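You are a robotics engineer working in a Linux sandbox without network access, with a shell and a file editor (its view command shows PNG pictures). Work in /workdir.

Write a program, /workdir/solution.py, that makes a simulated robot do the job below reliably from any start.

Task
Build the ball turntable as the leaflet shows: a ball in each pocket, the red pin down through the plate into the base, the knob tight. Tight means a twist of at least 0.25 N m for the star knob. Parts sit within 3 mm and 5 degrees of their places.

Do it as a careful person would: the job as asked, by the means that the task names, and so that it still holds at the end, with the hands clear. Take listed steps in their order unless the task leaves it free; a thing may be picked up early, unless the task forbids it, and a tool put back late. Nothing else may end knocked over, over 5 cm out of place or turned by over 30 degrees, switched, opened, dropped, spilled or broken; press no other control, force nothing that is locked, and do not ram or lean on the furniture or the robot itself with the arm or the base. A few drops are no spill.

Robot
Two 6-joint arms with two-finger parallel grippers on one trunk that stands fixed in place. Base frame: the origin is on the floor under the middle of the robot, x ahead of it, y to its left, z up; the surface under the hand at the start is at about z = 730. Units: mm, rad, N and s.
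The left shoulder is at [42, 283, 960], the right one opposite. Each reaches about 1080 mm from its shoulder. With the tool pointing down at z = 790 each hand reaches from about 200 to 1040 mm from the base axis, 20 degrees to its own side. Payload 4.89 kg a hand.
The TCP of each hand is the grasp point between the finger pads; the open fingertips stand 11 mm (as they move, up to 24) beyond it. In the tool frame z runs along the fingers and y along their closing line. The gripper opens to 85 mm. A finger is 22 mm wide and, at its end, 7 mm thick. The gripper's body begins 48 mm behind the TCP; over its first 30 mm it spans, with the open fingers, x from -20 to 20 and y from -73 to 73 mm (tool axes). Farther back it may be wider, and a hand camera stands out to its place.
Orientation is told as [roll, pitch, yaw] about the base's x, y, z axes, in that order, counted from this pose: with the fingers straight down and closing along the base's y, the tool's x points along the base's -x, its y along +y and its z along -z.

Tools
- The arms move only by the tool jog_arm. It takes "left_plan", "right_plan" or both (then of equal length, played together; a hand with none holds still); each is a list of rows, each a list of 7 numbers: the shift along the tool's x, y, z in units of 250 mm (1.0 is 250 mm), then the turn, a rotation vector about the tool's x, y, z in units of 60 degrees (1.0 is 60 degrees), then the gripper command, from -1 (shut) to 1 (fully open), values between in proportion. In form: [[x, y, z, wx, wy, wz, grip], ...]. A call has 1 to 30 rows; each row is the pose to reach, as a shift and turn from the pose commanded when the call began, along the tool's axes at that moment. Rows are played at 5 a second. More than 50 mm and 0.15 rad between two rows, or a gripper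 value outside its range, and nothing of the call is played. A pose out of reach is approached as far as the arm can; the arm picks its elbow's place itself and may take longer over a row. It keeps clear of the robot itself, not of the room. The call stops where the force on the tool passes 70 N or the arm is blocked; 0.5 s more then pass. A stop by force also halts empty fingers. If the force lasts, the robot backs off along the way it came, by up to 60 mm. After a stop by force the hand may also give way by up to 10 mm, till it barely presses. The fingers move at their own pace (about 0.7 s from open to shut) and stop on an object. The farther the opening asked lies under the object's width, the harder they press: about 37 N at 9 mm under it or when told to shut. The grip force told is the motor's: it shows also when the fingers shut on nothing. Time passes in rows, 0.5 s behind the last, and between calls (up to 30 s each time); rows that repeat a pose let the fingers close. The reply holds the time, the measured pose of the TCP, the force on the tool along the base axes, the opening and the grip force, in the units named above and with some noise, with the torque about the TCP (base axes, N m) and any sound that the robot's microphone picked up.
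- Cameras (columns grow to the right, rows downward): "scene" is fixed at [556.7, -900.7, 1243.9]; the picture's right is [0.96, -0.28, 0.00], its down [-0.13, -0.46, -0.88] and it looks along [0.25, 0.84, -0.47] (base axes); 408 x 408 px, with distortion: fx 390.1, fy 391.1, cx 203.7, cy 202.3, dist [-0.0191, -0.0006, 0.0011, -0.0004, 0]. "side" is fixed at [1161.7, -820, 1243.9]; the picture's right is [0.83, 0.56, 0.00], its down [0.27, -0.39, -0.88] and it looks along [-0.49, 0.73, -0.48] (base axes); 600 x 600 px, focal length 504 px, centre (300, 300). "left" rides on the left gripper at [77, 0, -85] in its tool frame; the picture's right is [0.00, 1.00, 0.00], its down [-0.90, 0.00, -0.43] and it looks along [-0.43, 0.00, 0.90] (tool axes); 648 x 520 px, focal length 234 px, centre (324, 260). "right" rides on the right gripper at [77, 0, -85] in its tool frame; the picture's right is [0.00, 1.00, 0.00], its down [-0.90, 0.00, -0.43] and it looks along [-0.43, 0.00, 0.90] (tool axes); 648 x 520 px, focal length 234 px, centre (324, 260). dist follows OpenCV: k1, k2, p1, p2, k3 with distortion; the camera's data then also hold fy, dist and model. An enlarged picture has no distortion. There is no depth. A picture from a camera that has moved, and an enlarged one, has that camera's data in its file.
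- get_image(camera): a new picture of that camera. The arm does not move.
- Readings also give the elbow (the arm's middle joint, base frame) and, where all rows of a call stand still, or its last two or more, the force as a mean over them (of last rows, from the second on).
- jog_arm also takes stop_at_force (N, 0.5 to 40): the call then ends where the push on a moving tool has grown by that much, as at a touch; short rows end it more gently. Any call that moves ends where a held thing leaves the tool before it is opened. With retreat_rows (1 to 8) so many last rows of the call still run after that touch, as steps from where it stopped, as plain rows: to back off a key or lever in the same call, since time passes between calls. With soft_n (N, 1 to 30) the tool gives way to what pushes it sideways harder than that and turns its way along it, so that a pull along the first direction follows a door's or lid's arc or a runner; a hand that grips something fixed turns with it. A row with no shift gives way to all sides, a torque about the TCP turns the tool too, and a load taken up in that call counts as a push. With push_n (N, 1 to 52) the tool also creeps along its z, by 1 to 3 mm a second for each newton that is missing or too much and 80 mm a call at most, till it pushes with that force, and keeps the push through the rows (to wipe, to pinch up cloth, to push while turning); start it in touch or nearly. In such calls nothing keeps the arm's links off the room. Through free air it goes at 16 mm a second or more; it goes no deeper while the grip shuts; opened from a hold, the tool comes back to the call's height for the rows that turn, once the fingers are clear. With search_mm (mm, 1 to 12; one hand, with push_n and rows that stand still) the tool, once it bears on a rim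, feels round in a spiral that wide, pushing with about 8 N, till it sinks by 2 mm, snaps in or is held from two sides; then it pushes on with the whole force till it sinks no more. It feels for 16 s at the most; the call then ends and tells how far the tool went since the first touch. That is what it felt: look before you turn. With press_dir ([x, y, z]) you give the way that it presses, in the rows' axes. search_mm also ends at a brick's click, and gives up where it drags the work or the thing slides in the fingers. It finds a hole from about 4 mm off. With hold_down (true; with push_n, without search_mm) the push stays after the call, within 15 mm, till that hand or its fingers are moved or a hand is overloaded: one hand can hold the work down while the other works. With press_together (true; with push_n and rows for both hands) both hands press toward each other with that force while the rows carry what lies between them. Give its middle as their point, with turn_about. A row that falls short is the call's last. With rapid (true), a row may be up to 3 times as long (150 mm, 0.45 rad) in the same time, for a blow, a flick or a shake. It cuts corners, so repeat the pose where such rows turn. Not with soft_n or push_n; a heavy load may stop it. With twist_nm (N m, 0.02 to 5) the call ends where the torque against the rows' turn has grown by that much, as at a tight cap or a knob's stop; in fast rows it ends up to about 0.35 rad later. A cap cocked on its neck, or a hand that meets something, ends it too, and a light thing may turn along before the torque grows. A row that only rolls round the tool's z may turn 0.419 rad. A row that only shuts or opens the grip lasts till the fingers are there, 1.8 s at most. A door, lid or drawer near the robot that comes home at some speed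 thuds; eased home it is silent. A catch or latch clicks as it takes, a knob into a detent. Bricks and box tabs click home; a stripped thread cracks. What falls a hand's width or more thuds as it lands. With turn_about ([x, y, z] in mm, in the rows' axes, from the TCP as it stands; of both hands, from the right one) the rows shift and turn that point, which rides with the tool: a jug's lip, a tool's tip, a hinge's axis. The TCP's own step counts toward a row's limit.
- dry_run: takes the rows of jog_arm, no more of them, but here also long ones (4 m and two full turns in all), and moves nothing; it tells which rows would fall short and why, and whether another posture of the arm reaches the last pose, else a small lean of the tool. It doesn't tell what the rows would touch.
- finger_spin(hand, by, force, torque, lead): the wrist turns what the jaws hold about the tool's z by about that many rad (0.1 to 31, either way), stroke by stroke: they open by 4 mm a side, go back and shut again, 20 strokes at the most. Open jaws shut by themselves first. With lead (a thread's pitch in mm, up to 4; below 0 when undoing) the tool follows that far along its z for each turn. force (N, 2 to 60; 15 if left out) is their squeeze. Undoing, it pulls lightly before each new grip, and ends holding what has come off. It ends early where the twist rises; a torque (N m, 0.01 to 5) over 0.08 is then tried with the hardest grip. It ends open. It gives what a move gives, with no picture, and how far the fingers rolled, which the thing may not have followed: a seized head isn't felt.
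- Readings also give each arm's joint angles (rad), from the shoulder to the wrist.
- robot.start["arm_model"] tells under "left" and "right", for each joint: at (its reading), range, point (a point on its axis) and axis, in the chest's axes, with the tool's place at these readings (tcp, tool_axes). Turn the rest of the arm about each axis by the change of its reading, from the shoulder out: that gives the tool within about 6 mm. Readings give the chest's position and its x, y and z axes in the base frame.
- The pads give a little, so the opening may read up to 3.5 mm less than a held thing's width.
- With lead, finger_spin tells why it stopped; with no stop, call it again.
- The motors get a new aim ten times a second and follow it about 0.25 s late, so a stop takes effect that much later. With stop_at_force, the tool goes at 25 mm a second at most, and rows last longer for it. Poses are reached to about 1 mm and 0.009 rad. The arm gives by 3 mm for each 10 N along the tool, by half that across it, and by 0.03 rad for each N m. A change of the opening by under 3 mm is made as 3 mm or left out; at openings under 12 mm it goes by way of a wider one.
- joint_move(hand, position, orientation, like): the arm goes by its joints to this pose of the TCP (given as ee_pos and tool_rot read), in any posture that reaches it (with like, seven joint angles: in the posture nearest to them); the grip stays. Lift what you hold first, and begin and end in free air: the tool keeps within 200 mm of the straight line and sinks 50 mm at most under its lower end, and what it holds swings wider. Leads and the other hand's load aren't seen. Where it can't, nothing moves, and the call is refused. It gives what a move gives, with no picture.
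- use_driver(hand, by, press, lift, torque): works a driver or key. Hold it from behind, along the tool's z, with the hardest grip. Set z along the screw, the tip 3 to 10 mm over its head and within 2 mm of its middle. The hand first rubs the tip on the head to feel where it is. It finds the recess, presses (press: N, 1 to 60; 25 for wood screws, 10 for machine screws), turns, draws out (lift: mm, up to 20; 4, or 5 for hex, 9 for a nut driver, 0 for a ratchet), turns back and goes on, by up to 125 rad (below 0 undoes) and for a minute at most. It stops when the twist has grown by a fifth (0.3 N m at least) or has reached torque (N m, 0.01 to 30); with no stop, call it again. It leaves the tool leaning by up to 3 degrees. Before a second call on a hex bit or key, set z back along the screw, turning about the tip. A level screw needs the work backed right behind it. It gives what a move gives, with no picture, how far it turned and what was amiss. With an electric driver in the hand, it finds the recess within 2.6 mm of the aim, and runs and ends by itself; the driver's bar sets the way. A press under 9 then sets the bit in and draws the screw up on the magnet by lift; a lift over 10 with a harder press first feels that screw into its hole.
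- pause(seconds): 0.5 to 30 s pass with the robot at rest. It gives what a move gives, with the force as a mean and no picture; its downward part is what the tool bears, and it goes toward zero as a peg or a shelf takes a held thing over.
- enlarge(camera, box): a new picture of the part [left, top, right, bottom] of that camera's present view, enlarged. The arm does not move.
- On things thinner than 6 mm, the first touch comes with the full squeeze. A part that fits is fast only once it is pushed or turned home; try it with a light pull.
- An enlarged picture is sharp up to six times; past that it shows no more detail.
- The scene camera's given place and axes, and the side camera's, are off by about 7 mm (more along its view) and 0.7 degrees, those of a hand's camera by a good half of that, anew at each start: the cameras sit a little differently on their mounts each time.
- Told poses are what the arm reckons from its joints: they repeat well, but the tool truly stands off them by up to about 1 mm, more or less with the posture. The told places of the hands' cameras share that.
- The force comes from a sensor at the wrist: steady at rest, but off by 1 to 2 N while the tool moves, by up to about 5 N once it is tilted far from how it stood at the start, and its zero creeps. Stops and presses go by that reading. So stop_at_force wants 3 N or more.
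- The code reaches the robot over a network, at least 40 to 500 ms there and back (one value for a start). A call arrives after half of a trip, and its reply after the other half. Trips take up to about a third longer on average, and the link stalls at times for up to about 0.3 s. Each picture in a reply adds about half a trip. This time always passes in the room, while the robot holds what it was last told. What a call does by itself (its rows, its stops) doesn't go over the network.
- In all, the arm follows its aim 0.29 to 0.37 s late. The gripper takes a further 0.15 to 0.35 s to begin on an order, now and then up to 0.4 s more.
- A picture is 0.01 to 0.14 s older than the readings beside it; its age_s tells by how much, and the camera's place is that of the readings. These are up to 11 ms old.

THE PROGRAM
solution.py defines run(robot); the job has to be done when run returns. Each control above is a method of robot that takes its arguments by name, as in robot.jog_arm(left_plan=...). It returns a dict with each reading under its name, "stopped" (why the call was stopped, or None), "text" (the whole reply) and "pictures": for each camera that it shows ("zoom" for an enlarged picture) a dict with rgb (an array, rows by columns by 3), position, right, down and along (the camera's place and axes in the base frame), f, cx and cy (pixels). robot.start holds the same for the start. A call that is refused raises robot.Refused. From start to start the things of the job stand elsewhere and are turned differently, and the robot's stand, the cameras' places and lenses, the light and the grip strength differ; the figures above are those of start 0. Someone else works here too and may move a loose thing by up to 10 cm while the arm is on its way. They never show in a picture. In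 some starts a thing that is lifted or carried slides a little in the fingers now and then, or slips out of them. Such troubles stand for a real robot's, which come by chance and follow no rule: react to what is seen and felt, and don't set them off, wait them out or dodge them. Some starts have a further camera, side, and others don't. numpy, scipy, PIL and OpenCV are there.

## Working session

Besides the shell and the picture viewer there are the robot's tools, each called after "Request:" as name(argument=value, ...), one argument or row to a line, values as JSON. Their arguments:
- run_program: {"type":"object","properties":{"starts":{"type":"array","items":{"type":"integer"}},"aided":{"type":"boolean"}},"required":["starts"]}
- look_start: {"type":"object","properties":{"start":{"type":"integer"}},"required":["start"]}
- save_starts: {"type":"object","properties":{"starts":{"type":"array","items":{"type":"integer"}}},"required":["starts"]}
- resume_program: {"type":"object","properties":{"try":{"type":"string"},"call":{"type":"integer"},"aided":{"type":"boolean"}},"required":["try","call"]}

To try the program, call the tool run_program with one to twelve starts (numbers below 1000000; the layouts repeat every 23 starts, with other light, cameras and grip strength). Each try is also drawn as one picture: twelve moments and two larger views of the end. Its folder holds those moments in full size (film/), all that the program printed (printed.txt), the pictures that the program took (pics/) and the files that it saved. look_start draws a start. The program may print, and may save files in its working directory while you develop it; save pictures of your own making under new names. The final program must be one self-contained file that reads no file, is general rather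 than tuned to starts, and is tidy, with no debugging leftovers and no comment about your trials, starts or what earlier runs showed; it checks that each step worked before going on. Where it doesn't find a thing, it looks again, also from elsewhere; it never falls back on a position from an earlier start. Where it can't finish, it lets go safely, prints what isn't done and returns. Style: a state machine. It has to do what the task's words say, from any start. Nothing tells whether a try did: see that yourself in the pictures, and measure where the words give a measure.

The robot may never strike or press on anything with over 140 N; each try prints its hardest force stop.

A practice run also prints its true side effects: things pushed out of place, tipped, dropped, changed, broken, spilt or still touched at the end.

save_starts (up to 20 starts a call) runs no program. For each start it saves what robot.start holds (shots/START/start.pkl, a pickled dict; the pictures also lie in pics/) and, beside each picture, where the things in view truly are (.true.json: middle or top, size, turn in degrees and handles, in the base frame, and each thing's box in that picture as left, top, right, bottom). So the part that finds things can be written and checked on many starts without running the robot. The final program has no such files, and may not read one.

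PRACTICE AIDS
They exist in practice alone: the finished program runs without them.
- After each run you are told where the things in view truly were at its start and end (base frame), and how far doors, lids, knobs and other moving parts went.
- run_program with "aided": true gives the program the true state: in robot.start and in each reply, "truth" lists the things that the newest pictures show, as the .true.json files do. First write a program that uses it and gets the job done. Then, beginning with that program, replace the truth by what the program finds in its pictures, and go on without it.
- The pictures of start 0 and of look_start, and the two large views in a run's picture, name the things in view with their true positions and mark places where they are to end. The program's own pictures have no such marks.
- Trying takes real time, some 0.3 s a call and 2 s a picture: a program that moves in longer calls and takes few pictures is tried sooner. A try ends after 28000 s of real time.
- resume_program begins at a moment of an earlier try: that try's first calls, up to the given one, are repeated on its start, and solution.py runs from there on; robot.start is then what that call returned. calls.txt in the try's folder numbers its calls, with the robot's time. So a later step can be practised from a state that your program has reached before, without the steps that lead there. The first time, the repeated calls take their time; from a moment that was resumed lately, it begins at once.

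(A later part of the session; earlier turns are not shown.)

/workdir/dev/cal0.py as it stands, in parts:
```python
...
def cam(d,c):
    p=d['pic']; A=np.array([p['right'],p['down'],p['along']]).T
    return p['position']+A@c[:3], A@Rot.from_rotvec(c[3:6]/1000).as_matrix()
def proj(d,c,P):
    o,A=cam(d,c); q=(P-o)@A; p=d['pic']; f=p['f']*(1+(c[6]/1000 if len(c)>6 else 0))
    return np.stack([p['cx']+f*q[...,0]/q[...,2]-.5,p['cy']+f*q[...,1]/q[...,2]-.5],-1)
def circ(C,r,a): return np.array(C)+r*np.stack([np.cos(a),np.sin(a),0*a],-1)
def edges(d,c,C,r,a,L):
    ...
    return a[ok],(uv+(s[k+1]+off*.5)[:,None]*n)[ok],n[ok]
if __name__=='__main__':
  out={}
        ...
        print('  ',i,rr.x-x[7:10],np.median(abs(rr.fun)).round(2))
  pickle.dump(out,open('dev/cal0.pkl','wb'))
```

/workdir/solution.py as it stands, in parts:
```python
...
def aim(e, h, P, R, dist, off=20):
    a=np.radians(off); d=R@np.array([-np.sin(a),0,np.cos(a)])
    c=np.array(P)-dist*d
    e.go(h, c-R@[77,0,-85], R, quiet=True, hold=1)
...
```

```bash
cd /workdir; cat > dev/cal1.py <<'EOF'
import sys; sys.path.insert(0,'dev')
from cal0 import *
X=pickle.load(open('dev/cal0.pkl','rb'))
a=np.linspace(0,2*np.pi,120,endpoint=False)
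for hand,idx in (('right',range(0,10)),('left',range(26,32))):
    x0=X[hand]
    E=[(i,j,edges(D[i],x0[:7],x0[7:10],x0[10+j],a,3)) for i in idx for j in range(3)]
    for name,fix in (('free',{}),('f=0',{6:0}),('r fixed',{10:34,11:48.2,12:75}),('z750',{9:750}),('f0,z750',{6:0,9:750})):
        def res(x):
            return np.concatenate([((proj(D[i],x[:7],circ(x[7:10],x[10+j],e[0]))-e[1])*e[2]).sum(1)*(1 if j<2 else .2) for i,j,e in E]+[[(x[k]-v)*1000 for k,v in fix.items()]])
        r=least_squares(res,x0,loss='cauchy',f_scale=.3) if not fix else least_squares(res,np.array([fix.get(k,v) for k,v in enumerate(x0)]),loss='soft_l1',f_scale=.3)
        print(hand,name.ljust(8),r.x,np.median(abs(r.fun)).round(3))
EOF
python3 dev/cal1.py
python3 - <<'EOF'
import pickle,numpy as np
from PIL import Image
D=pickle.load(open('/workdir/runs/005_start0/data.pkl','rb'))
ims=[D[i]['pic']['rgb'] for i in (13,12,15,21,23,24)]
m=np.vstack([np.hstack(ims[:3]),np.hstack(ims[3:])]); Image.fromarray(m).resize((1458,780),Image.LANCZOS).save('/workdir/pics/m.png')
EOF
```

```text
right free     [  1.39   0.24   4.49   3.01 -10.1    6.85 -10.11 849.63 -93.05 748.87  34.23  48.47  75.48] 0.139
right f=0      [  1.42   0.69   3.3    5.09 -10.09   6.64  -0.   849.6  -93.05 748.94  34.06  48.23  75.15] 0.166
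right r fixed  [  1.41   0.61   4.44   4.82 -10.09   6.79  -4.43 849.59 -93.04 748.96  34.    48.2   75.  ] 0.158
right z750     [  1.4    1.75   4.44   8.15  -9.98   6.04   2.03 849.49 -93.07 750.    33.65  47.65  74.28] 0.282
right f0,z750  [  1.4    1.66   4.71   7.74  -9.96   6.02   0.   849.49 -93.07 750.    33.68  47.69  74.33] 0.283
left free     [  0.37  -1.37  -2.32   0.    -4.42  -1.84  -0.09 849.45 -91.84 749.97  33.88  48.18  74.82] 0.135
left f=0      [  0.35  -1.39  -2.31  -0.13  -4.31  -2.12   0.   849.47 -91.85 749.96  33.87  48.17  74.82] 0.145
left r fixed  [  0.31  -1.46  -2.38  -0.34  -4.14  -2.11  -0.99 849.49 -91.86 749.9   34.    48.2   75.  ] 0.162
left z750     [  0.35  -1.32  -2.36   0.11  -4.31  -2.11   0.96 849.46 -91.84 750.    33.84  48.13  74.76] 0.145
left f0,z750  [  0.35  -1.36  -2.25  -0.08  -4.31  -2.09   0.   849.46 -91.84 750.    33.86  48.15  74.79] 0.146
```

View /workdir/pics/m.png

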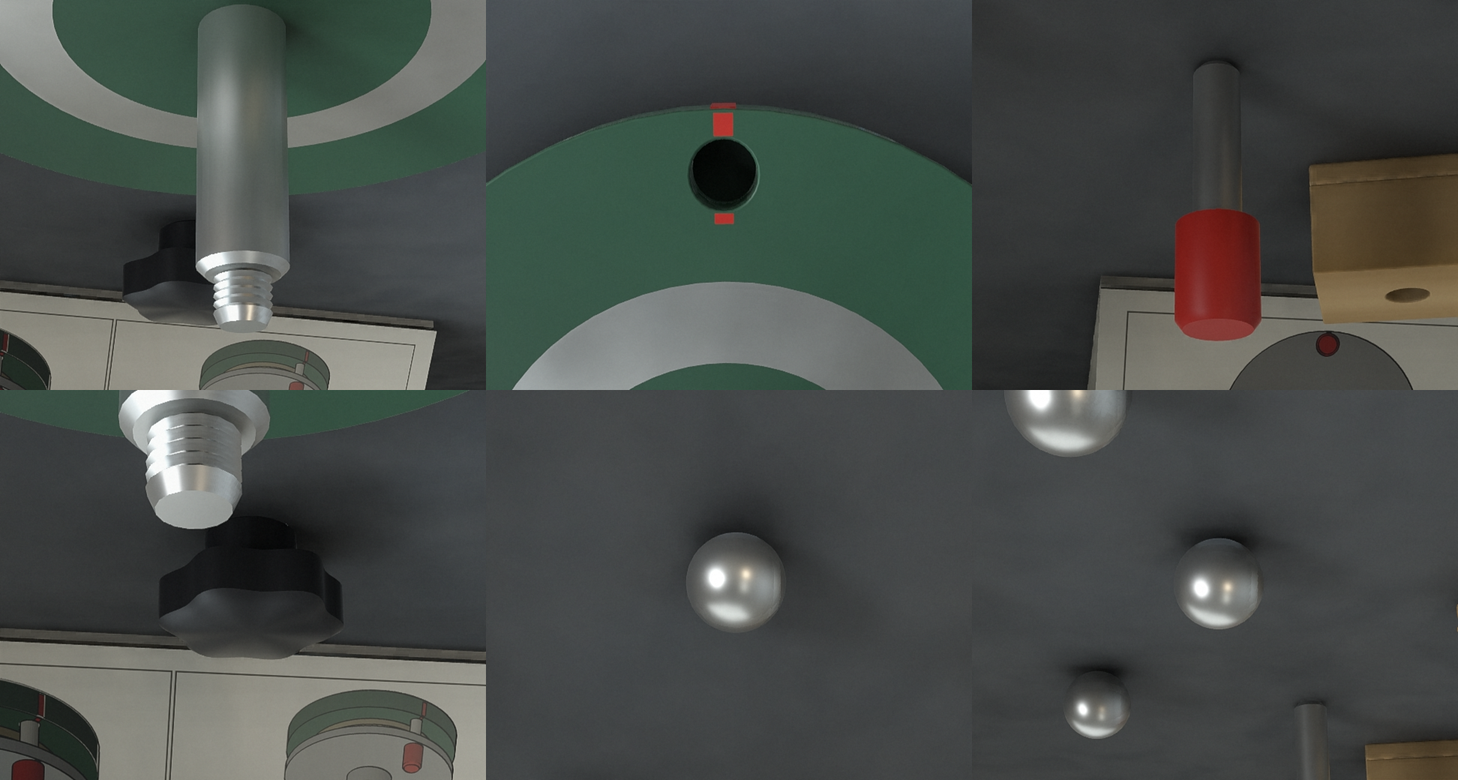

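```bash
cd /workdir; cat > dev/dims.py <<'EOF'
import sys,json; sys.path.insert(0,'dev')
from cal0 import *
from PIL import Image
CR=np.array([1.42,.69,3.3,5.09,-10.09,6.64]); CL=np.array([.35,-1.39,-2.31,-.13,-4.31,-2.12])
def load(n):
    p=json.load(open(f'runs/004_start0/pics/{n}_zoom.json')); p={k:np.array(v) if isinstance(v,list) else v for k,v in p.items()}
    p['rgb']=np.array(Image.open(f'runs/004_start0/pics/{n}_zoom.png').convert('RGB')); return dict(pic=p)
def plane(d,c,C,half,res,vertical=False):
    s=np.arange(-half,half,res); U,V=np.meshgrid(s,s)
    if vertical:
        o,_=cam(d,c); w=np.array(C)-o; w[2]=0; w/=np.linalg.norm(w); u=np.array([w[1],-w[0],0]); v=np.array([0,0,-1.])
    else: u=np.array([0,-1.,0]); v=np.array([-1.,0,0])
    m=proj(d,c,np.array(C)+U[...,None]*u+V[...,None]*v).astype('f4')
    im=cv2.remap(d['pic']['rgb'],m[...,0],m[...,1],cv2.INTER_LINEAR)
    im=(255*(im/255.)**.6).astype('u1')
    for g in np.arange(-half,half+1,5):
        k=int((g+half)/res); col=(255,255,0) if g==0 else (0,255,255)
        if 0<=k<len(s): im[k,::4]=col; im[::4,k]=col
    return im
def fitc(ds,c,C,r,fix={},L=(12,6,3),arc=(0,360)):
    x=np.array([*C,r],float); a=np.radians(np.linspace(*arc,72,endpoint=False))
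    for l in L:
        E=[edges(d,c,x[:3],x[3],a,l) for d in ds]
        rr=least_squares(lambda x:np.concatenate([((proj(d,c,circ(x[:3],x[3],e[0]))-e[1])*e[2]).sum(1) for d,e in zip(ds,E)]+[[(x[k]-v)*5 for k,v in fix.items() for _ in range(30)]]),x,loss='cauchy',f_scale=max(.4,l/8)); x=rr.x
    return x,np.median(abs(rr.fun)).round(2)
if __name__=='__main__':
    cg,pl=load('065'),load('068')
    x,_=fitc([cg],CL,[707,87,736],56,{3:56}); print('cage disc',x,_)
    print('cage hub',fitc([cg],CL,[x[0],x[1],748],15,{0:x[0],1:x[1]}),fitc([cg],CL,[x[0],x[1],748],8.5,{0:x[0],1:x[1]}))
    for k in range(8):
        a=np.radians(8+45*k); y,e=fitc([cg],CL,x[:3]+[41*np.cos(a),41*np.sin(a),0],10,{2:x[2]}); print(' pocket',np.hypot(*(y-x)[:2]).round(2),np.degrees(np.arctan2(*(y-x)[1::-1])).round(1),y[3].round(2),e)
    p,_=fitc([pl],CL,[879,107,738],75,{3:75}); print('plate disc',p,_)
    print('plate hub',fitc([pl],CL,[p[0],p[1],754],19,{0:p[0],1:p[1]}),fitc([pl],CL,[p[0],p[1],754],8.3,{0:p[0],1:p[1]}))
    a=np.radians(-11); y,e=fitc([pl],CL,p[:3]+[64*np.cos(a),64*np.sin(a),0],6,{2:p[2]}); print('plate hole',np.hypot(*(y-p)[:2]),np.degrees(np.arctan2(*(y-p)[1::-1])),y[3],e)
    print('base hole',fitc([D[12],D[1],D[2],D[5]],CR,[786,-93,749],6.5))
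    print('spindle top',fitc([D[11],D[0],D[2],D[5]],CR,[849.6,-93,805],3.7))
    w,_=fitc(D[17:20],CR,[978,-215,749],18); print('washer',w,_, fitc(D[17:20],CR,w[:3],8.5,L=(5,3)),fitc(D[17:20],CR,w[:3],6,L=(5,3)))
    pn,_=fitc(D[14:17],CR,[947,-332,788],6.8); print('pin top',pn,_)
    ims=[plane(D[13],CR,[849.6,-93.05,779],35,.125,True),plane(D[15],CR,[pn[0],pn[1],759],35,.125,True),plane(D[13],CR,[996.8,-60,744],35,.125,True),plane(D[20],CR,[996.8,-60,752],35,.125),plane(D[18],CR,[w[0],w[1],749],35,.125,True),plane(D[17],CR,w[:3],35,.125)]
    Image.fromarray(np.vstack([np.hstack(ims[:3]),np.hstack(ims[3:])])).save('pics/m.png')
EOF
python3 dev/dims.py
```

```text
cage disc [706.77  87.53 736.14  56.  ] 0.06
cage hub (array([706.77,  87.51, 747.51,  14.98]), np.float64(0.09)) (array([706.77,  87.5 , 748.  ,   8.43]), np.float64(0.17))
 pocket 41.04 8.2 9.53 0.05
 pocket 41.0 53.2 9.52 0.06
 pocket 40.99 98.3 9.53 0.05
 pocket 41.02 143.3 9.53 0.07
 pocket 41.05 -171.7 9.54 0.07
 pocket 41.06 -126.8 9.55 0.05
 pocket 41.03 -81.8 9.55 0.05
 pocket 41.04 -36.8 9.54 0.06
plate disc [878.52 107.97 737.84  75.  ] 0.08
plate hub (array([878.52, 107.98, 752.78,  19.84]), np.float64(0.05)) (array([878.52, 107.95, 753.83,   8.4 ]), np.float64(0.14))
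plate hole 65.15947214910419 -11.112072275485332 5.411548507733965 0.07
base hole (array([784.18, -93.08, 749.03,   5.56]), np.float64(0.38))
spindle top (array([849.51, -92.78, 805.31,   3.96]), np.float64(0.45))
washer [ 977.4  -214.32  748.51   18.05] 0.53 (array([ 977.44, -214.27,  748.21,    8.5 ]), np.float64(0.54)) (array([ 977.56, -214.22,  747.82,    6.55]), np.float64(0.36))
pin top [ 946.89 -331.    787.32    7.07] 0.43
```

View /workdir/pics/m.png

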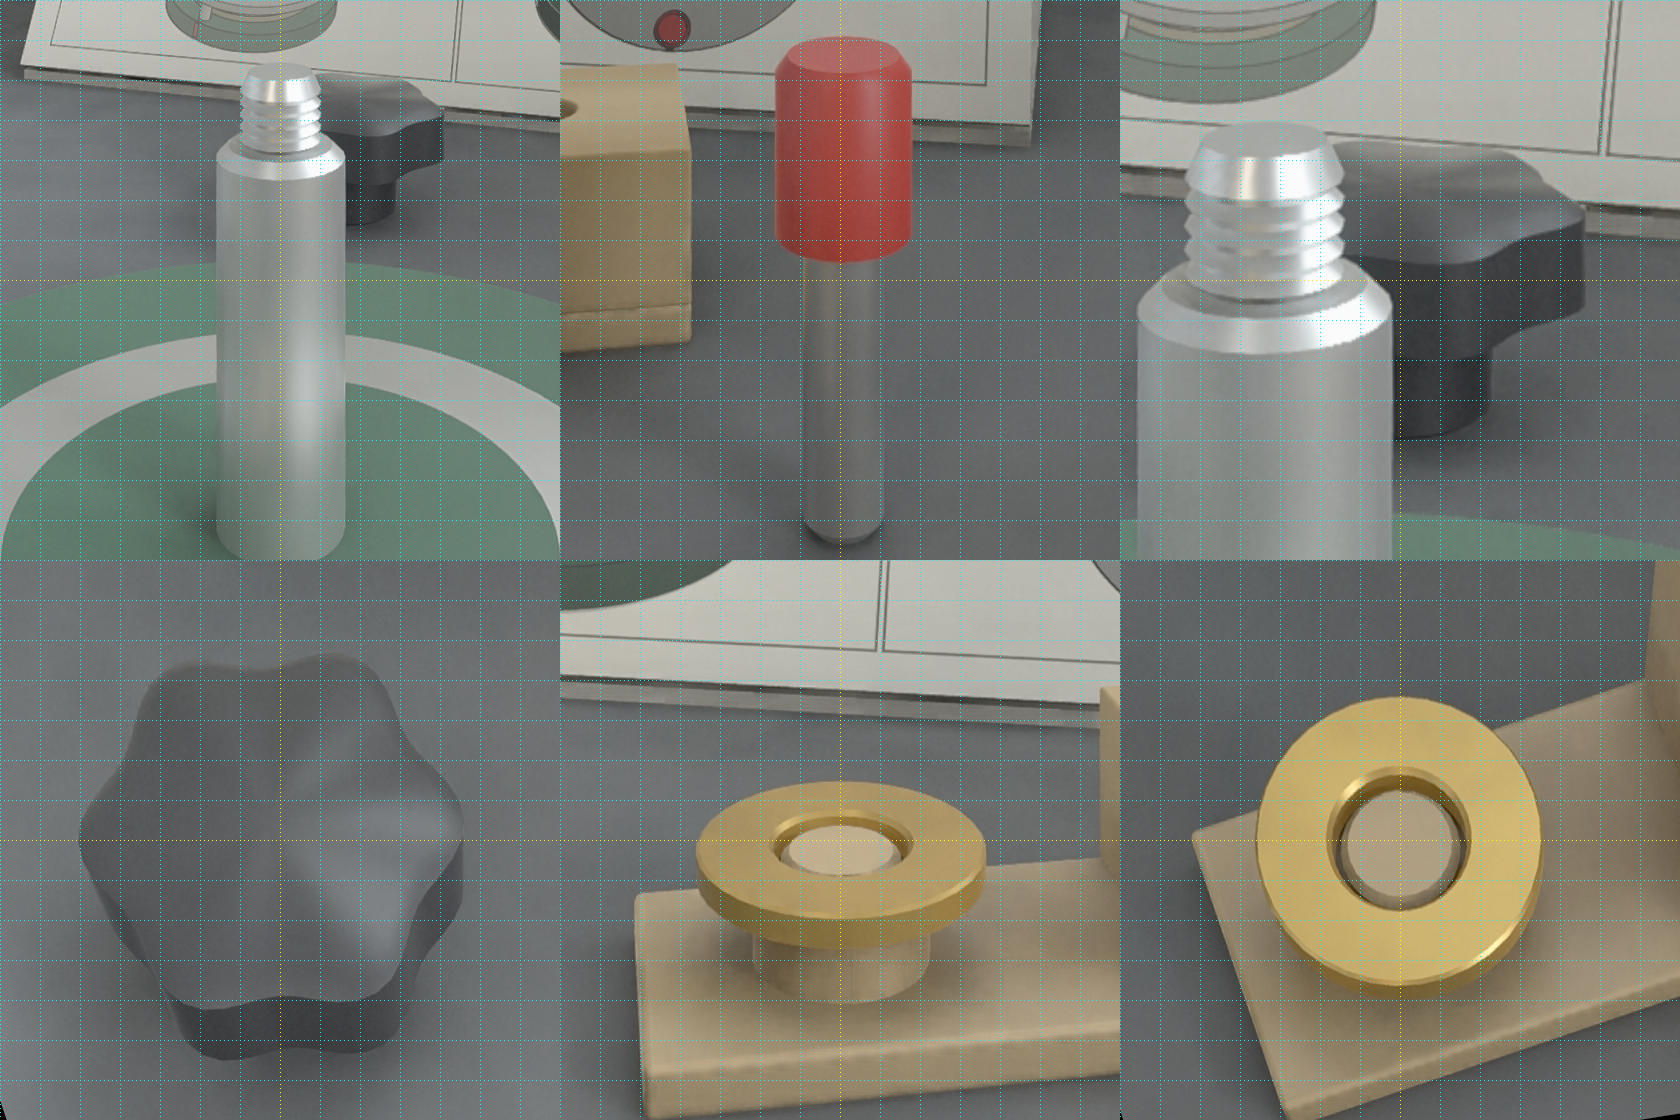

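```bash
cd /workdir; mkdir -p src
cat > src/10_geometry.py <<'EOF'
"""Builds the ball turntable: cage, eight balls, plate, index pin, washer, star knob.

The program is a state machine (class Job). It sees with the two hand cameras, which it
first calibrates on the turntable's base. Lengths are in mm, angles in rad, forces in N.
"""
from dataclasses import dataclass, field

import cv2
import numpy as np
from scipy import ndimage
from scipy.optimize import least_squares
from scipy.spatial.transform import Rotation


class Setback(Exception):
    """A step did not work; the job looks again and goes on from what it sees."""


# ---------------------------------------------------------------------------- geometry

UP = np.array([0.0, 0.0, 1.0])
POINTING_DOWN = np.diag([-1.0, 1.0, -1.0])
DEG = np.pi / 180
TABLE = 730.0
CRUISE = 850.0          # TCP height at which the fingers pass over everything on the table


def length(vector):
    return np.linalg.norm(vector, axis=-1)


def unit(vector):
    return vector / np.maximum(length(vector), 1e-9)[..., None]


def wrap(angle, period=2 * np.pi):
    return (angle + period / 2) % period - period / 2


def heading(angle):
    """The level unit vector(s) at this angle from the x axis."""
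    return np.stack([np.cos(angle), np.sin(angle), np.zeros_like(angle)], axis=-1)


def bearing(vector):
    return np.arctan2(vector[..., 1], vector[..., 0])


def apart(a, b):
    """Distance as seen from above."""
    return length((a - b)[..., :2])


def at_height(point, z):
    return np.array([point[0], point[1], z])


def turn(rotation_vector):
    return cv2.Rodrigues(np.asarray(rotation_vector, float))[0]


def turn_vector(matrix):
    return Rotation.from_matrix(matrix).as_rotvec()


def swing(a, b):
    """Rotation vector of the shortest turn that takes direction a to direction b."""
    axis = np.cross(a, b)
    return unit(axis) * np.arctan2(length(axis), a @ b)


def tool_rotation(yaw, lean=0.0, towards=0.0):
    """Fingers down at this yaw, then leaned so that they point towards a bearing."""
    return turn(lean * heading(towards - np.pi / 2)) @ turn(yaw * UP) @ POINTING_DOWN


def circle(radius, z=0.0, count=48, centre=(0.0, 0.0)):
    angles = np.linspace(0, 2 * np.pi, count, endpoint=False)
    return radius * heading(angles) + [centre[0], centre[1], z]


@dataclass
class Pose:
    pos: np.ndarray
    rot: np.ndarray = field(default_factory=lambda: np.eye(3))

    @property
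    def axis(self):
        return self.rot[:, 2]

    @property
    def yaw(self):
        return bearing(self.rot[:, 0])

    def outer(self, points):
        return self.pos + points @ self.rot.T

    def inner(self, points):
        return (points - self.pos) @ self.rot

    def inverse(self):
        return Pose(-self.pos @ self.rot, self.rot.T)

    def shifted(self, shift):
        return Pose(self.pos + shift, self.rot)

    def raised_to(self, z):
        return Pose(at_height(self.pos, max(z, self.pos[2])), self.rot)

    def __matmul__(self, other):
        return Pose(self.outer(other.pos), self.rot @ other.rot)


def upright(point, yaw=0.0):
    return Pose(np.array(point, float), turn(yaw * UP))


EOF
cat > src/20_hand.py <<'EOF'
# ---------------------------------------------------------------------------- arms

FULL_OPENING = 85.0
HALF_PAD = 11.0
CAMERA = np.array([77.0, 0.0, -85.0])
CAMERA_AXES = np.array([[0.0, 1.0, 0.0], [-0.9026, 0.0, -0.4305], [-0.4305, 0.0, 0.9026]]).T
ROW_SHIFT, ROW_TURN, ROWS_A_CALL = 45.0, 0.14, 20
WRIST_ROLL = 2.9
SPARE_REACH = 8.0


def fingertip(opening):
    """How far the fingertips stand beyond the TCP; the linkage moves them on an arc."""
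    return np.sqrt(57.5 ** 2 - (opening / 2 - 5.7) ** 2) - 33.0


def gripper_boxes(opening):
    """The hand as boxes in the tool frame: their low corners and their high corners."""
    pad, tip = opening / 2, fingertip(opening)
    finger = [[-HALF_PAD, pad, tip - 5, HALF_PAD, pad + 8, tip],
              [-HALF_PAD, pad, tip - 38, HALF_PAD, pad + 14, tip - 5],
              [-16, pad, tip - 46, 16, pad + 22, tip - 36],
              [-20, pad - 3, tip - 64, 20, min(pad + 42, 75), tip - 44]]
    mirrored = [[x0, -y1, z0, x1, -y0, z1] for x0, y0, z0, x1, y1, z1 in finger]
    body = [[-20, -75, -100, 20, 75, -40], [-42, -45, -290, 42, 45, -75],
            [60, -17, -122, 108, 17, -74]]
    boxes = np.array(finger + mirrored + body)
    return boxes[:, :3], boxes[:, 3:]


def box_corners(low, high):
    pick = np.indices((2, 2, 2)).reshape(3, -1).T.astype(bool)
    return np.where(pick, high[:, None], low[:, None])


class Hand:
    """One arm with its gripper, force sensor and camera."""

    def __init__(self, robot, name):
        self.robot, self.name = robot, name
        self.mount_error = np.zeros(6)      # of the camera: shift in mm, turn in mrad
        self.frame_error = np.zeros(3)      # told position minus true position
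        self.read(robot.start)
        self.aim, self.fixes = self.pose, 1
        self.opening = 0.0 if self.grip_force > 5 else min(self.width, FULL_OPENING)
        self.measure_links(robot.start)

    def measure_links(self, start):
        model = start["arm_model"][self.name]
        points, axes = np.array(model["point"]), np.array(model["axis"])
        across = axes[1]
        self.shoulder = points[0] + start["chest position"]
        self.arm_length = sum(length(np.cross(points[b] - points[a], across))
                              for a, b in ((1, 3), (3, 4)))
        self.side_step = (points[5] - points[0]) @ across
        self.wrist_link = abs((points[6] - points[5]) @ axes[5])
        self.tool_length = abs((model["tcp"] - points[5]) @ axes[6])

    def read(self, reply):
        told = Rotation.from_euler("xyz", reply[self.name + "_tool_rot"]).as_matrix()
        self.pose = Pose(np.array(reply[self.name + "_ee_pos"]) - self.frame_error,
                         told @ POINTING_DOWN)
        self.force = np.array(reply[self.name + "_ft_force"])
        self.moment = np.array(reply[self.name + "_moment"])
        self.width = reply[self.name + "_width"]
        self.grip_force = reply[self.name + "_grip_force"]

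    def set_errors(self, mount_error, frame_error):
        shift = self.frame_error - frame_error
        self.pose, self.aim = self.pose.shifted(shift), self.aim.shifted(shift)
        self.mount_error, self.frame_error = mount_error, frame_error

    def outward(self, point):
        """Bearing of the arm's plane when its wrist is over this point."""
        reach = point - self.shoulder
        return bearing(reach) - np.arcsin(self.side_step / max(length(reach[:2]), 150.0))

    def posture(self, pose):
        """The end of the forearm and the roll of the wrist for a pose of the tool."""
        wrist = pose.pos - self.tool_length * pose.axis
        across = heading(self.outward(wrist) + np.pi / 2)
        forward = unit(np.cross(pose.axis, across))
        roll = np.arctan2(-forward @ pose.rot[:, 1], -forward @ pose.rot[:, 0])
        return wrist - self.side_step * across - self.wrist_link * forward, roll

    def spare_reach(self, pose):
        return self.arm_length - length(self.posture(pose)[0] - self.shoulder)

    def reaches(self, pose, spare=SPARE_REACH):
        return self.spare_reach(pose) >= spare and abs(self.posture(pose)[1]) <= WRIST_ROLL

    def within_reach(self, pose):
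        """The pose, drawn in level towards the shoulder as far as the arm needs."""
        inward = -unit(at_height(pose.pos - self.shoulder, 0.0))
        for _ in range(4):
            pose = pose.shifted(inward * max(0.0, SPARE_REACH / 2 - self.spare_reach(pose)))
        return pose

    def lean_and_yaw(self, pose):
        """Orientation as a lean and a yaw, the yaw counted the way the wrist has to turn."""
        lean = swing(-UP, pose.axis)
        yaw = bearing(-(turn(-lean) @ pose.rot)[:, 0])
        joints = self.outward(pose.pos) + self.posture(pose)[1]
        return lean, joints + wrap(yaw - joints)

    def line(self, start, goal, step, turn_step=ROW_TURN):
        """Poses along a straight line, one for each row."""
        (lean0, yaw0), (lean1, yaw1) = self.lean_and_yaw(start), self.lean_and_yaw(goal)
        angle = length(lean1 - lean0) + abs(yaw1 - yaw0)
        count = int(max(length(goal.pos - start.pos) / step, angle / turn_step)) + 1
        return [self.within_reach(Pose(
            start.pos + s * (goal.pos - start.pos),
            turn(lean0 + s * (lean1 - lean0)) @ tool_rotation(yaw0 + s * (yaw1 - yaw0))))
            for s in np.arange(1, count + 1) / count]

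    def play(self, poses, **options):
        """Runs the poses as rows. Returns why the robot stopped early, or None."""
        grip = 2 * self.opening / FULL_OPENING - 1
        for first in range(0, len(poses), ROWS_A_CALL):
            part = poses[first:first + ROWS_A_CALL]
            steps = [self.aim.inverse() @ pose for pose in part]
            rows = [[*map(float, step.pos / 250), *map(float, turn_vector(step.rot) / (60 * DEG)),
                     grip] for step in steps]
            reply = self.robot.jog_arm(**{self.name + "_plan": rows}, **options)
            self.aim = part[-1]
            self.follow(reply, lost_track=bool(reply["stopped"]) or "push_n" in options)
            if reply["stopped"]:
                return reply["stopped"]
        return None

    def follow(self, reply, lost_track):
        """Keeps `aim` at the pose that the robot was last commanded to.

        Rows count from that pose, and the readings only scatter round it, so they are averaged.
        """
        self.read(reply)
        shift = self.pose.pos - self.aim.pos
        twist = turn_vector(self.pose.rot @ self.aim.rot.T)
        if lost_track or length(shift) > 2.0 or length(twist) > 0.02:
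            self.aim, self.fixes = self.pose, 0
        elif length(self.force) < 3.0:
            self.fixes = min(self.fixes + 1, 8)
            self.aim = Pose(self.aim.pos + shift / self.fixes,
                            turn(twist / self.fixes) @ self.aim.rot)

    def move(self, *goals, step=ROW_SHIFT, **options):
        """Goes through the goals in straight lines. Returns why it stopped early, or None."""
        poses = [self.aim]
        for goal in goals:
            poses += self.line(poses[-1], goal, step)
            poses.append(poses[-1])
        return self.play(poses[1:], **options)

    def travel(self, goal, height=CRUISE, step=ROW_SHIFT):
        """Goes up to a safe height, across, and down to the goal."""
        stops = [self.within_reach(self.aim.raised_to(height))] if self.aim.pos[2] < height - 3 else []
        if goal.pos[2] < height - 3:
            stops.append(self.within_reach(goal.raised_to(height)))
        stopped = self.move(*stops, goal, step=step)
        if stopped:
            raise Setback(f"the {self.name} arm was stopped: {stopped}")

    def set_opening(self, opening):
        self.opening = opening
        self.play([self.aim] * 4)

    def park(self):
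        side = np.sign(self.shoulder[1])
        place = Pose(self.shoulder + [460.0, side * 20.0, 50.0], tool_rotation(0.0))
        if length(self.aim.pos - place.pos) > 10:
            self.travel(place)

    def viewpoint(self, target, distance, roll=0.0, lean=0.0, aside=0.0):
        """A reachable pose from which the camera sees the target clear of the fingers."""
        sight = unit(np.array([-np.tan(22 * DEG), np.tan(aside), 1.0]))
        outward = self.outward(target)
        for lean in np.arange(lean, 50 * DEG, 3 * DEG):
            rot = tool_rotation(outward + roll, lean, outward)
            pose = Pose(target - rot @ (CAMERA + distance * sight), rot).raised_to(CRUISE)
            if self.reaches(pose):
                break
        return self.within_reach(pose)

    def look(self, box):
        """A picture of this part [left, top, right, bottom] of the camera's view."""
        reply = self.robot.enlarge(camera=self.name, box=[int(edge) for edge in box])
        return View(self, reply["pictures"]["zoom"])

    def look_at(self, points, margin):
        """A picture enlarged round these points."""
        frame = self.robot.start["pictures"][self.name]
        size = np.array(frame["rgb"].shape[1::-1])
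        seen = (self.pose @ Pose(CAMERA, CAMERA_AXES)).inner(np.atleast_2d(points))
        depth = np.maximum(seen[:, 2:], 30.0)
        pixels = size / 2 + frame["f"] * seen[:, :2] / depth
        border = frame["f"] * margin / depth * length(seen)[:, None] / depth
        low, high = (pixels - border).min(axis=0), (pixels + border).max(axis=0)
        half = size / 2 * np.clip(np.max((high - low) / size), 1 / 6, 0.9)
        centre = np.clip((low + high) / 2, half, size - half)
        return self.look([*(centre - half), *(centre + half)])


EOF
cat > dev/rec.py <<'EOF'


# ======== development hooks ========
import pickle, time, os, zlib
class Recorder:
    def __init__(s, robot):
        s.r = robot; s.start = robot.start; s.Refused = robot.Refused; s.n = 0; s.last = robot.start; s.tag = ''
        s.log = open('log.txt', 'w'); s.f = open('data.pkl', 'wb'); s.truth = robot.start.get('truth'); s.t0 = time.time()
        pickle.dump({k: v for k, v in robot.start.items() if k != 'pictures'}, s.f)
    def __getattr__(s, name):
        def call(**kw):
            r = getattr(s.r, name)(**kw); s.n += 1
            if r.get('truth') is not None: s.truth = r['truth']
            opts = {k: (len(v) if k.endswith('plan') else v) for k, v in kw.items()}
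            if 't' in r:
                s.last = r
                h = kw.get('hand') or ('left' if 'left_plan' in kw else 'right' if 'right_plan' in kw else getattr(s, 'h', 'right')); s.h = h
                extra = [l for l in r['text'].split('\n') if not l.startswith(('t:', 'left_', 'right_', 'chest', 'left joints', 'right joints'))]
                print(s.n, r['t'], name, opts, r[h + '_ee_pos'], r[h + '_tool_rot'], 'F', r[h + '_ft_force'], 'M', r[h + '_moment'], 'w', r[h + '_width'], r[h + '_grip_force'], r['stopped'] or '', *extra, file=s.log, flush=True)
            else:
                print(s.n, name, opts, s.tag, f'[{time.time() - s.t0:.0f}s]', file=s.log, flush=True)
            for k, p in (r.get('pictures') or {}).items():
                p = dict(p); p['png'] = cv2.imencode('.png', p.pop('rgb'))[1]
                pickle.dump(dict(n=s.n, tag=s.tag, camera=kw.get('camera'), pic=p, truth=r.get('truth'), last={k: v for k, v in s.last.items() if k not in ('pictures', 'truth', 'text')},
                                 err={h.name: (h.mount_error, h.frame_error) for h in getattr(s, 'hands', [])} if 'hands' in s.__dict__ else {}), s.f); s.f.flush()
            return r
        if name in ('h', 'hands'): raise AttributeError(name)
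        return call
EOF
cat > build.sh <<'EOF'
#!/bin/bash
cd /workdir; cat src/*.py > dev/core.py; cp dev/core.py solution.py
if [ -n "$1" ]; then cat dev/rec.py "$@" >> solution.py; fi
python3 -m py_compile solution.py
EOF
chmod +x build.sh
cat > dev/collect.py <<'EOF'
class View:
    def __init__(s, *a): pass
def run(robot):
    r = Recorder(robot); things = {}
    hands = [Hand(r, 'left'), Hand(r, 'right')]
    def note():
        for t in r.truth: things[(t['name'], tuple(t['centre']))] = t
    hands[1].park()
    for h in hands:
        side = np.sign(h.shoulder[1]); r.tag = 'survey'
        ys = (250, 10) if side > 0 else (-360, -120)
        for x, y, z, lean in [(645, ys[0], 1110, 10), (645, ys[1], 1110, 10), (800, ys[1], 1030, 16), (800, ys[0], 1030, 16)]:
            rot = tool_rotation(0, lean * DEG, 0); p = Pose(np.array([x, y, z]) - rot @ CAMERA, rot)
            print(h.name, h.spare_reach(p)); h.travel(p); h.look([104, 0, 544, 353]); note()
        ball = [t for t in things.values() if t['name'] == 'turntable base']
        B = np.array([850., things[[k for k in things if k[0] == 'turntable base'][0]]['centre'][1], 750]) if ball else None
        if B is not None:
            r.tag = 'calib'
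            for d, roll, lean, aside in [(195, -90, 0, 0), (280, -20, 0, 35), (210, 0, 35, 0), (240, 20, 0, -35), (195, 90, 0, 0)]:
                h.travel(h.viewpoint(B, d, roll * DEG, lean * DEG, aside * DEG)); h.look_at(B, 85)
        h.park()
EOF
./build.sh dev/collect.py
```

```text
(no output)
```

Request:
run_program(
  starts=[0,26,29,34],
  aided=true,
)

```text
start 0: the program ran to its end; ended at 67 s after 39 calls; force stops 0; side effects: none; picture: runs/006_start0/film.png
truly, at the start (base frame, mm): ball cage middle [707.0, 87.0, 739.0], turned 8.0 degrees; steel ball middle [599.0, -295.0, 740.0], turned -1.0 degrees; steel ball middle [706.0, -27.0, 740.0], turned 142.0 degrees; steel ball middle [781.0, -413.0, 740.0], turned -150.0 degrees; steel ball middle [632.0, -116.0, 740.0], turned 65.0 degrees; steel ball middle [660.0, -158.0, 740.0], turned -80.0 degrees; steel ball middle [763.0, -458.0, 740.0], turned 72.0 degrees; steel ball middle [929.0, -398.0, 740.0], turned -89.0 degrees; steel ball middle [845.0, -378.0, 740.0], turned -158.0 degrees; turntable plate middle [879.0, 107.0, 742.0], turned 79.0 degrees; thrust washer middle [978.0, -214.0, 748.0], turned 19.0 degrees; index pin middle [947.0, -331.0, 759.0], turned 84.0 degrees; star knob middle [997.0, -59.0, 743.0], turned -117.0 degrees; ball holder middle [770.0, -268.0, 735.0], turned -90.0 degrees; turntable base middle [850.0, -92.0, 768.0], turned -90.0 degrees
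truly, at the end (base frame, mm): ball cage middle [707.0, 87.0, 739.0], turned 8.0 degrees; steel ball middle [599.0, -295.0, 740.0], turned -1.0 degrees; steel ball middle [706.0, -27.0, 740.0], turned 142.0 degrees; steel ball middle [781.0, -413.0, 740.0], turned -150.0 degrees; steel ball middle [632.0, -116.0, 740.0], turned 65.0 degrees; steel ball middle [660.0, -158.0, 740.0], turned -80.0 degrees; steel ball middle [763.0, -458.0, 740.0], turned 72.0 degrees; steel ball middle [929.0, -398.0, 740.0], turned -89.0 degrees; steel ball middle [845.0, -378.0, 740.0], turned -158.0 degrees; turntable plate middle [879.0, 107.0, 742.0], turned 79.0 degrees; thrust washer middle [978.0, -214.0, 748.0], turned 19.0 degrees; index pin middle [947.0, -331.0, 759.0], turned 84.0 degrees; star knob middle [997.0, -59.0, 743.0], turned -117.0 degrees; ball holder middle [770.0, -268.0, 735.0], turned -90.0 degrees
left 195.49116283973444
left 105.48612920626033
left 20.69977276989937
left 102.07454628971709
right 212.86417494004888
right 154.82464373577773
right 65.46839099617955
right 117.7136011941285

start 26: the program ran to its end; ended at 57 s after 39 calls; force stops 0; side effects: none; picture: runs/006_start26/film.png
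truly, at the start (base frame, mm): ball cage middle [651.0, 128.0, 739.0], turned -169.0 degrees; steel ball middle [672.0, -113.0, 740.0], turned 62.0 degrees; steel ball middle [758.0, -324.0, 740.0], turned -127.0 degrees; steel ball middle [648.0, -26.0, 740.0], turned 53.0 degrees; steel ball middle [624.0, -108.0, 740.0], turned -46.0 degrees; steel ball middle [936.0, -336.0, 740.0], turned -55.0 degrees; steel ball middle [972.0, -20.0, 740.0], turned -45.0 degrees; steel ball middle [638.0, -202.0, 740.0], turned 23.0 degrees; steel ball middle [853.0, -399.0, 740.0], turned -17.0 degrees; turntable plate middle [853.0, 141.0, 742.0], turned -175.0 degrees; thrust washer middle [907.0, -191.0, 748.0], turned 5.0 degrees; index pin middle [969.0, -124.0, 759.0], turned 62.0 degrees; star knob middle [716.0, -51.0, 743.0], turned 126.0 degrees; ball holder middle [770.0, -218.0, 735.0], turned -90.0 degrees; pin block middle [910.0, -221.0, 745.0], turned -85.0 degrees; turntable base middle [850.0, -42.0, 768.0], turned -90.0 degrees
truly, at the end (base frame, mm): ball cage middle [651.0, 128.0, 739.0], turned -169.0 degrees; steel ball middle [672.0, -113.0, 740.0], turned 62.0 degrees; steel ball middle [758.0, -324.0, 740.0], turned -127.0 degrees; steel ball middle [648.0, -26.0, 740.0], turned 53.0 degrees; steel ball middle [624.0, -108.0, 740.0], turned -46.0 degrees; steel ball middle [936.0, -336.0, 740.0], turned -55.0 degrees; steel ball middle [972.0, -20.0, 740.0], turned -45.0 degrees; steel ball middle [638.0, -202.0, 740.0], turned 23.0 degrees; steel ball middle [853.0, -399.0, 740.0], turned -17.0 degrees; turntable plate middle [853.0, 141.0, 742.0], turned -175.0 degrees; thrust washer middle [907.0, -191.0, 748.0], turned 5.0 degrees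; index pin middle [969.0, -124.0, 759.0], turned 62.0 degrees; star knob middle [716.0, -51.0, 743.0], turned 126.0 degrees; ball holder middle [770.0, -218.0, 735.0], turned -90.0 degrees
left 195.79921350224367
left 105.87099825190444
left 21.068371806892856
left 102.36952453339836
right 213.0980857039541
right 154.91233697302494
right 65.56662688190625
right 117.94130385085055

start 29: the program ran to its end; ended at 56 s after 39 calls; force stops 0; side effects: none; picture: runs/006_start29/film.png
truly, at the start (base frame, mm): ball cage middle [714.0, 151.0, 739.0], turned -177.0 degrees; steel ball middle [980.0, -154.0, 740.0], turned -20.0 degrees; steel ball middle [732.0, 42.0, 740.0], turned 119.0 degrees; steel ball middle [629.0, -199.0, 740.0], turned 30.0 degrees; steel ball middle [976.0, -35.0, 740.0], turned -176.0 degrees; steel ball middle [904.0, -351.0, 740.0], turned -151.0 degrees; steel ball middle [928.0, -149.0, 740.0], turned -107.0 degrees; steel ball middle [1002.0, -361.0, 740.0], turned 155.0 degrees; steel ball middle [1041.0, -253.0, 740.0], turned -149.0 degrees; turntable plate middle [900.0, 167.0, 742.0], turned 19.0 degrees; thrust washer middle [910.0, -220.0, 748.0], turned 8.0 degrees; index pin middle [778.0, -325.0, 759.0], turned 103.0 degrees; star knob middle [644.0, 24.0, 743.0], turned -16.0 degrees; ball holder middle [770.0, -218.0, 735.0], turned -90.0 degrees; turntable base middle [850.0, -42.0, 768.0], turned -90.0 degrees
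truly, at the end (base frame, mm): ball cage middle [714.0, 151.0, 739.0], turned -177.0 degrees; steel ball middle [980.0, -154.0, 740.0], turned -20.0 degrees; steel ball middle [732.0, 42.0, 740.0], turned 119.0 degrees; steel ball middle [629.0, -199.0, 740.0], turned 30.0 degrees; steel ball middle [976.0, -35.0, 740.0], turned -176.0 degrees; steel ball middle [904.0, -351.0, 740.0], turned -151.0 degrees; steel ball middle [928.0, -149.0, 740.0], turned -107.0 degrees; steel ball middle [1002.0, -361.0, 740.0], turned 155.0 degrees; steel ball middle [1041.0, -253.0, 740.0], turned -149.0 degrees; turntable plate middle [900.0, 167.0, 742.0], turned 19.0 degrees; thrust washer middle [910.0, -220.0, 748.0], turned 8.0 degrees; index pin middle [778.0, -325.0, 759.0], turned 103.0 degrees; star knob middle [644.0, 24.0, 743.0], turned -16.0 degrees; ball holder middle [770.0, -218.0, 735.0], turned -90.0 degrees
left 195.62983747257522
left 105.62539079401301
left 20.84902665279708
left 102.22183938709475
right 213.24881809439137
right 155.16184739911296
right 65.84114609550636
right 118.13066647736332

start 34: the program ran to its end; ended at 57 s after 39 calls; force stops 0; side effects: none; picture: runs/006_start34/film.png
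truly, at the start (base frame, mm): ball cage middle [771.0, 269.0, 739.0], turned 16.0 degrees; steel ball middle [683.0, 94.0, 740.0], turned -179.0 degrees; steel ball middle [660.0, 159.0, 740.0], turned -160.0 degrees; steel ball middle [734.0, 49.0, 740.0], turned -179.0 degrees; steel ball middle [835.0, -300.0, 740.0], turned 141.0 degrees; steel ball middle [635.0, 11.0, 740.0], turned 74.0 degrees; steel ball middle [787.0, -210.0, 740.0], turned -159.0 degrees; steel ball middle [898.0, -124.0, 740.0], turned -91.0 degrees; steel ball middle [992.0, -116.0, 740.0], turned -86.0 degrees; turntable plate middle [937.0, 266.0, 742.0], turned -86.0 degrees; thrust washer middle [928.0, -81.0, 748.0], turned 0.0 degrees; index pin middle [754.0, -51.0, 759.0], turned 75.0 degrees; star knob middle [704.0, -245.0, 743.0], turned 60.0 degrees; ball holder middle [770.0, -117.0, 735.0], turned -90.0 degrees; turntable base middle [850.0, 58.0, 768.0], turned -90.0 degrees
truly, at the end (base frame, mm): ball cage middle [771.0, 269.0, 739.0], turned 16.0 degrees; steel ball middle [683.0, 94.0, 740.0], turned -179.0 degrees; steel ball middle [660.0, 159.0, 740.0], turned -160.0 degrees; steel ball middle [734.0, 49.0, 740.0], turned -179.0 degrees; steel ball middle [835.0, -300.0, 740.0], turned 141.0 degrees; steel ball middle [635.0, 11.0, 740.0], turned 74.0 degrees; steel ball middle [787.0, -210.0, 740.0], turned -159.0 degrees; steel ball middle [898.0, -124.0, 740.0], turned -91.0 degrees; steel ball middle [992.0, -116.0, 740.0], turned -86.0 degrees; turntable plate middle [937.0, 266.0, 742.0], turned -86.0 degrees; thrust washer middle [928.0, -81.0, 748.0], turned 0.0 degrees; index pin middle [754.0, -51.0, 759.0], turned 75.0 degrees; star knob middle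 [704.0, -245.0, 743.0], turned 60.0 degrees
left 195.90833326300765
left 105.91616926660242
left 21.111663317551233
left 102.4686194020494
right 213.28568638587467
right 155.15553006754453
right 65.78304931557773
right 118.10546408410005
```

```bash
cd /workdir; cat > dev/data.py <<'EOF'
import pickle, numpy as np, cv2, glob
from PIL import Image
np.set_printoptions(suppress=True,precision=2,linewidth=200)
def load(run):
    f=open(f'/workdir/runs/{run}/data.pkl','rb'); start=pickle.load(f); out=[]
    while True:
        try: d=pickle.load(f)
        except Exception: break
        d['pic']['rgb']=cv2.imdecode(d['pic'].pop('png'),1); out.append(d)
    return start,out
def montage(ims,cols,width=1600,out='/workdir/pics/m.png'):
    h=max(i.shape[0] for i in ims); w=max(i.shape[1] for i in ims); rows=-(-len(ims)//cols)
    m=np.zeros((rows*h,cols*w,3),'u1')
    for k,i in enumerate(ims):
        if i.ndim==2: i=np.dstack([i]*3)
        m[k//cols*h:k//cols*h+i.shape[0],k%cols*w:k%cols*w+i.shape[1]]=np.clip(np.nan_to_num(i),0,255)
    if m.shape[1]>width: m=cv2.resize(m,(width,int(m.shape[0]*width/m.shape[1])),interpolation=cv2.INTER_AREA)
    Image.fromarray(m).save(out)
EOF
ls -la --time-style=full-iso runs/006_start*/log.txt; tail -2 runs/006_start34/log.txt | cut -c1-200; cd dev; python3 -c "
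from data import *
ims=[]
for run in ('006_start34','006_start29'):
    s,D=load(run); ims+=[d['pic']['rgb'] for d in D if d['tag']=='survey']
montage(ims,4,1800)"
```

```text
-rw-r--r-- 1 agent agent 4025 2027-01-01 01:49:16.899957009 +0000 runs/006_start0/log.txt
-rw-r--r-- 1 agent agent 4029 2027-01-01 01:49:09.394467065 +0000 runs/006_start26/log.txt
-rw-r--r-- 1 agent agent 4038 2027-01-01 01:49:09.827862831 +0000 runs/006_start29/log.txt
-rw-r--r-- 1 agent agent 4042 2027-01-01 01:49:08.847842331 +0000 runs/006_start34/log.txt
38 enlarge {'camera': 'right', 'box': [198, 144, 448, 344]} calib [80s]
39 56.6 jog_arm {'right_plan': 16} [520.1, -439.7, 1010.5] [-0.004, -0.002, 0.0] F [-0.6, -0.1, -0.3] M [0.01, -0.09, 0.0] w 85.3 0.0 
```

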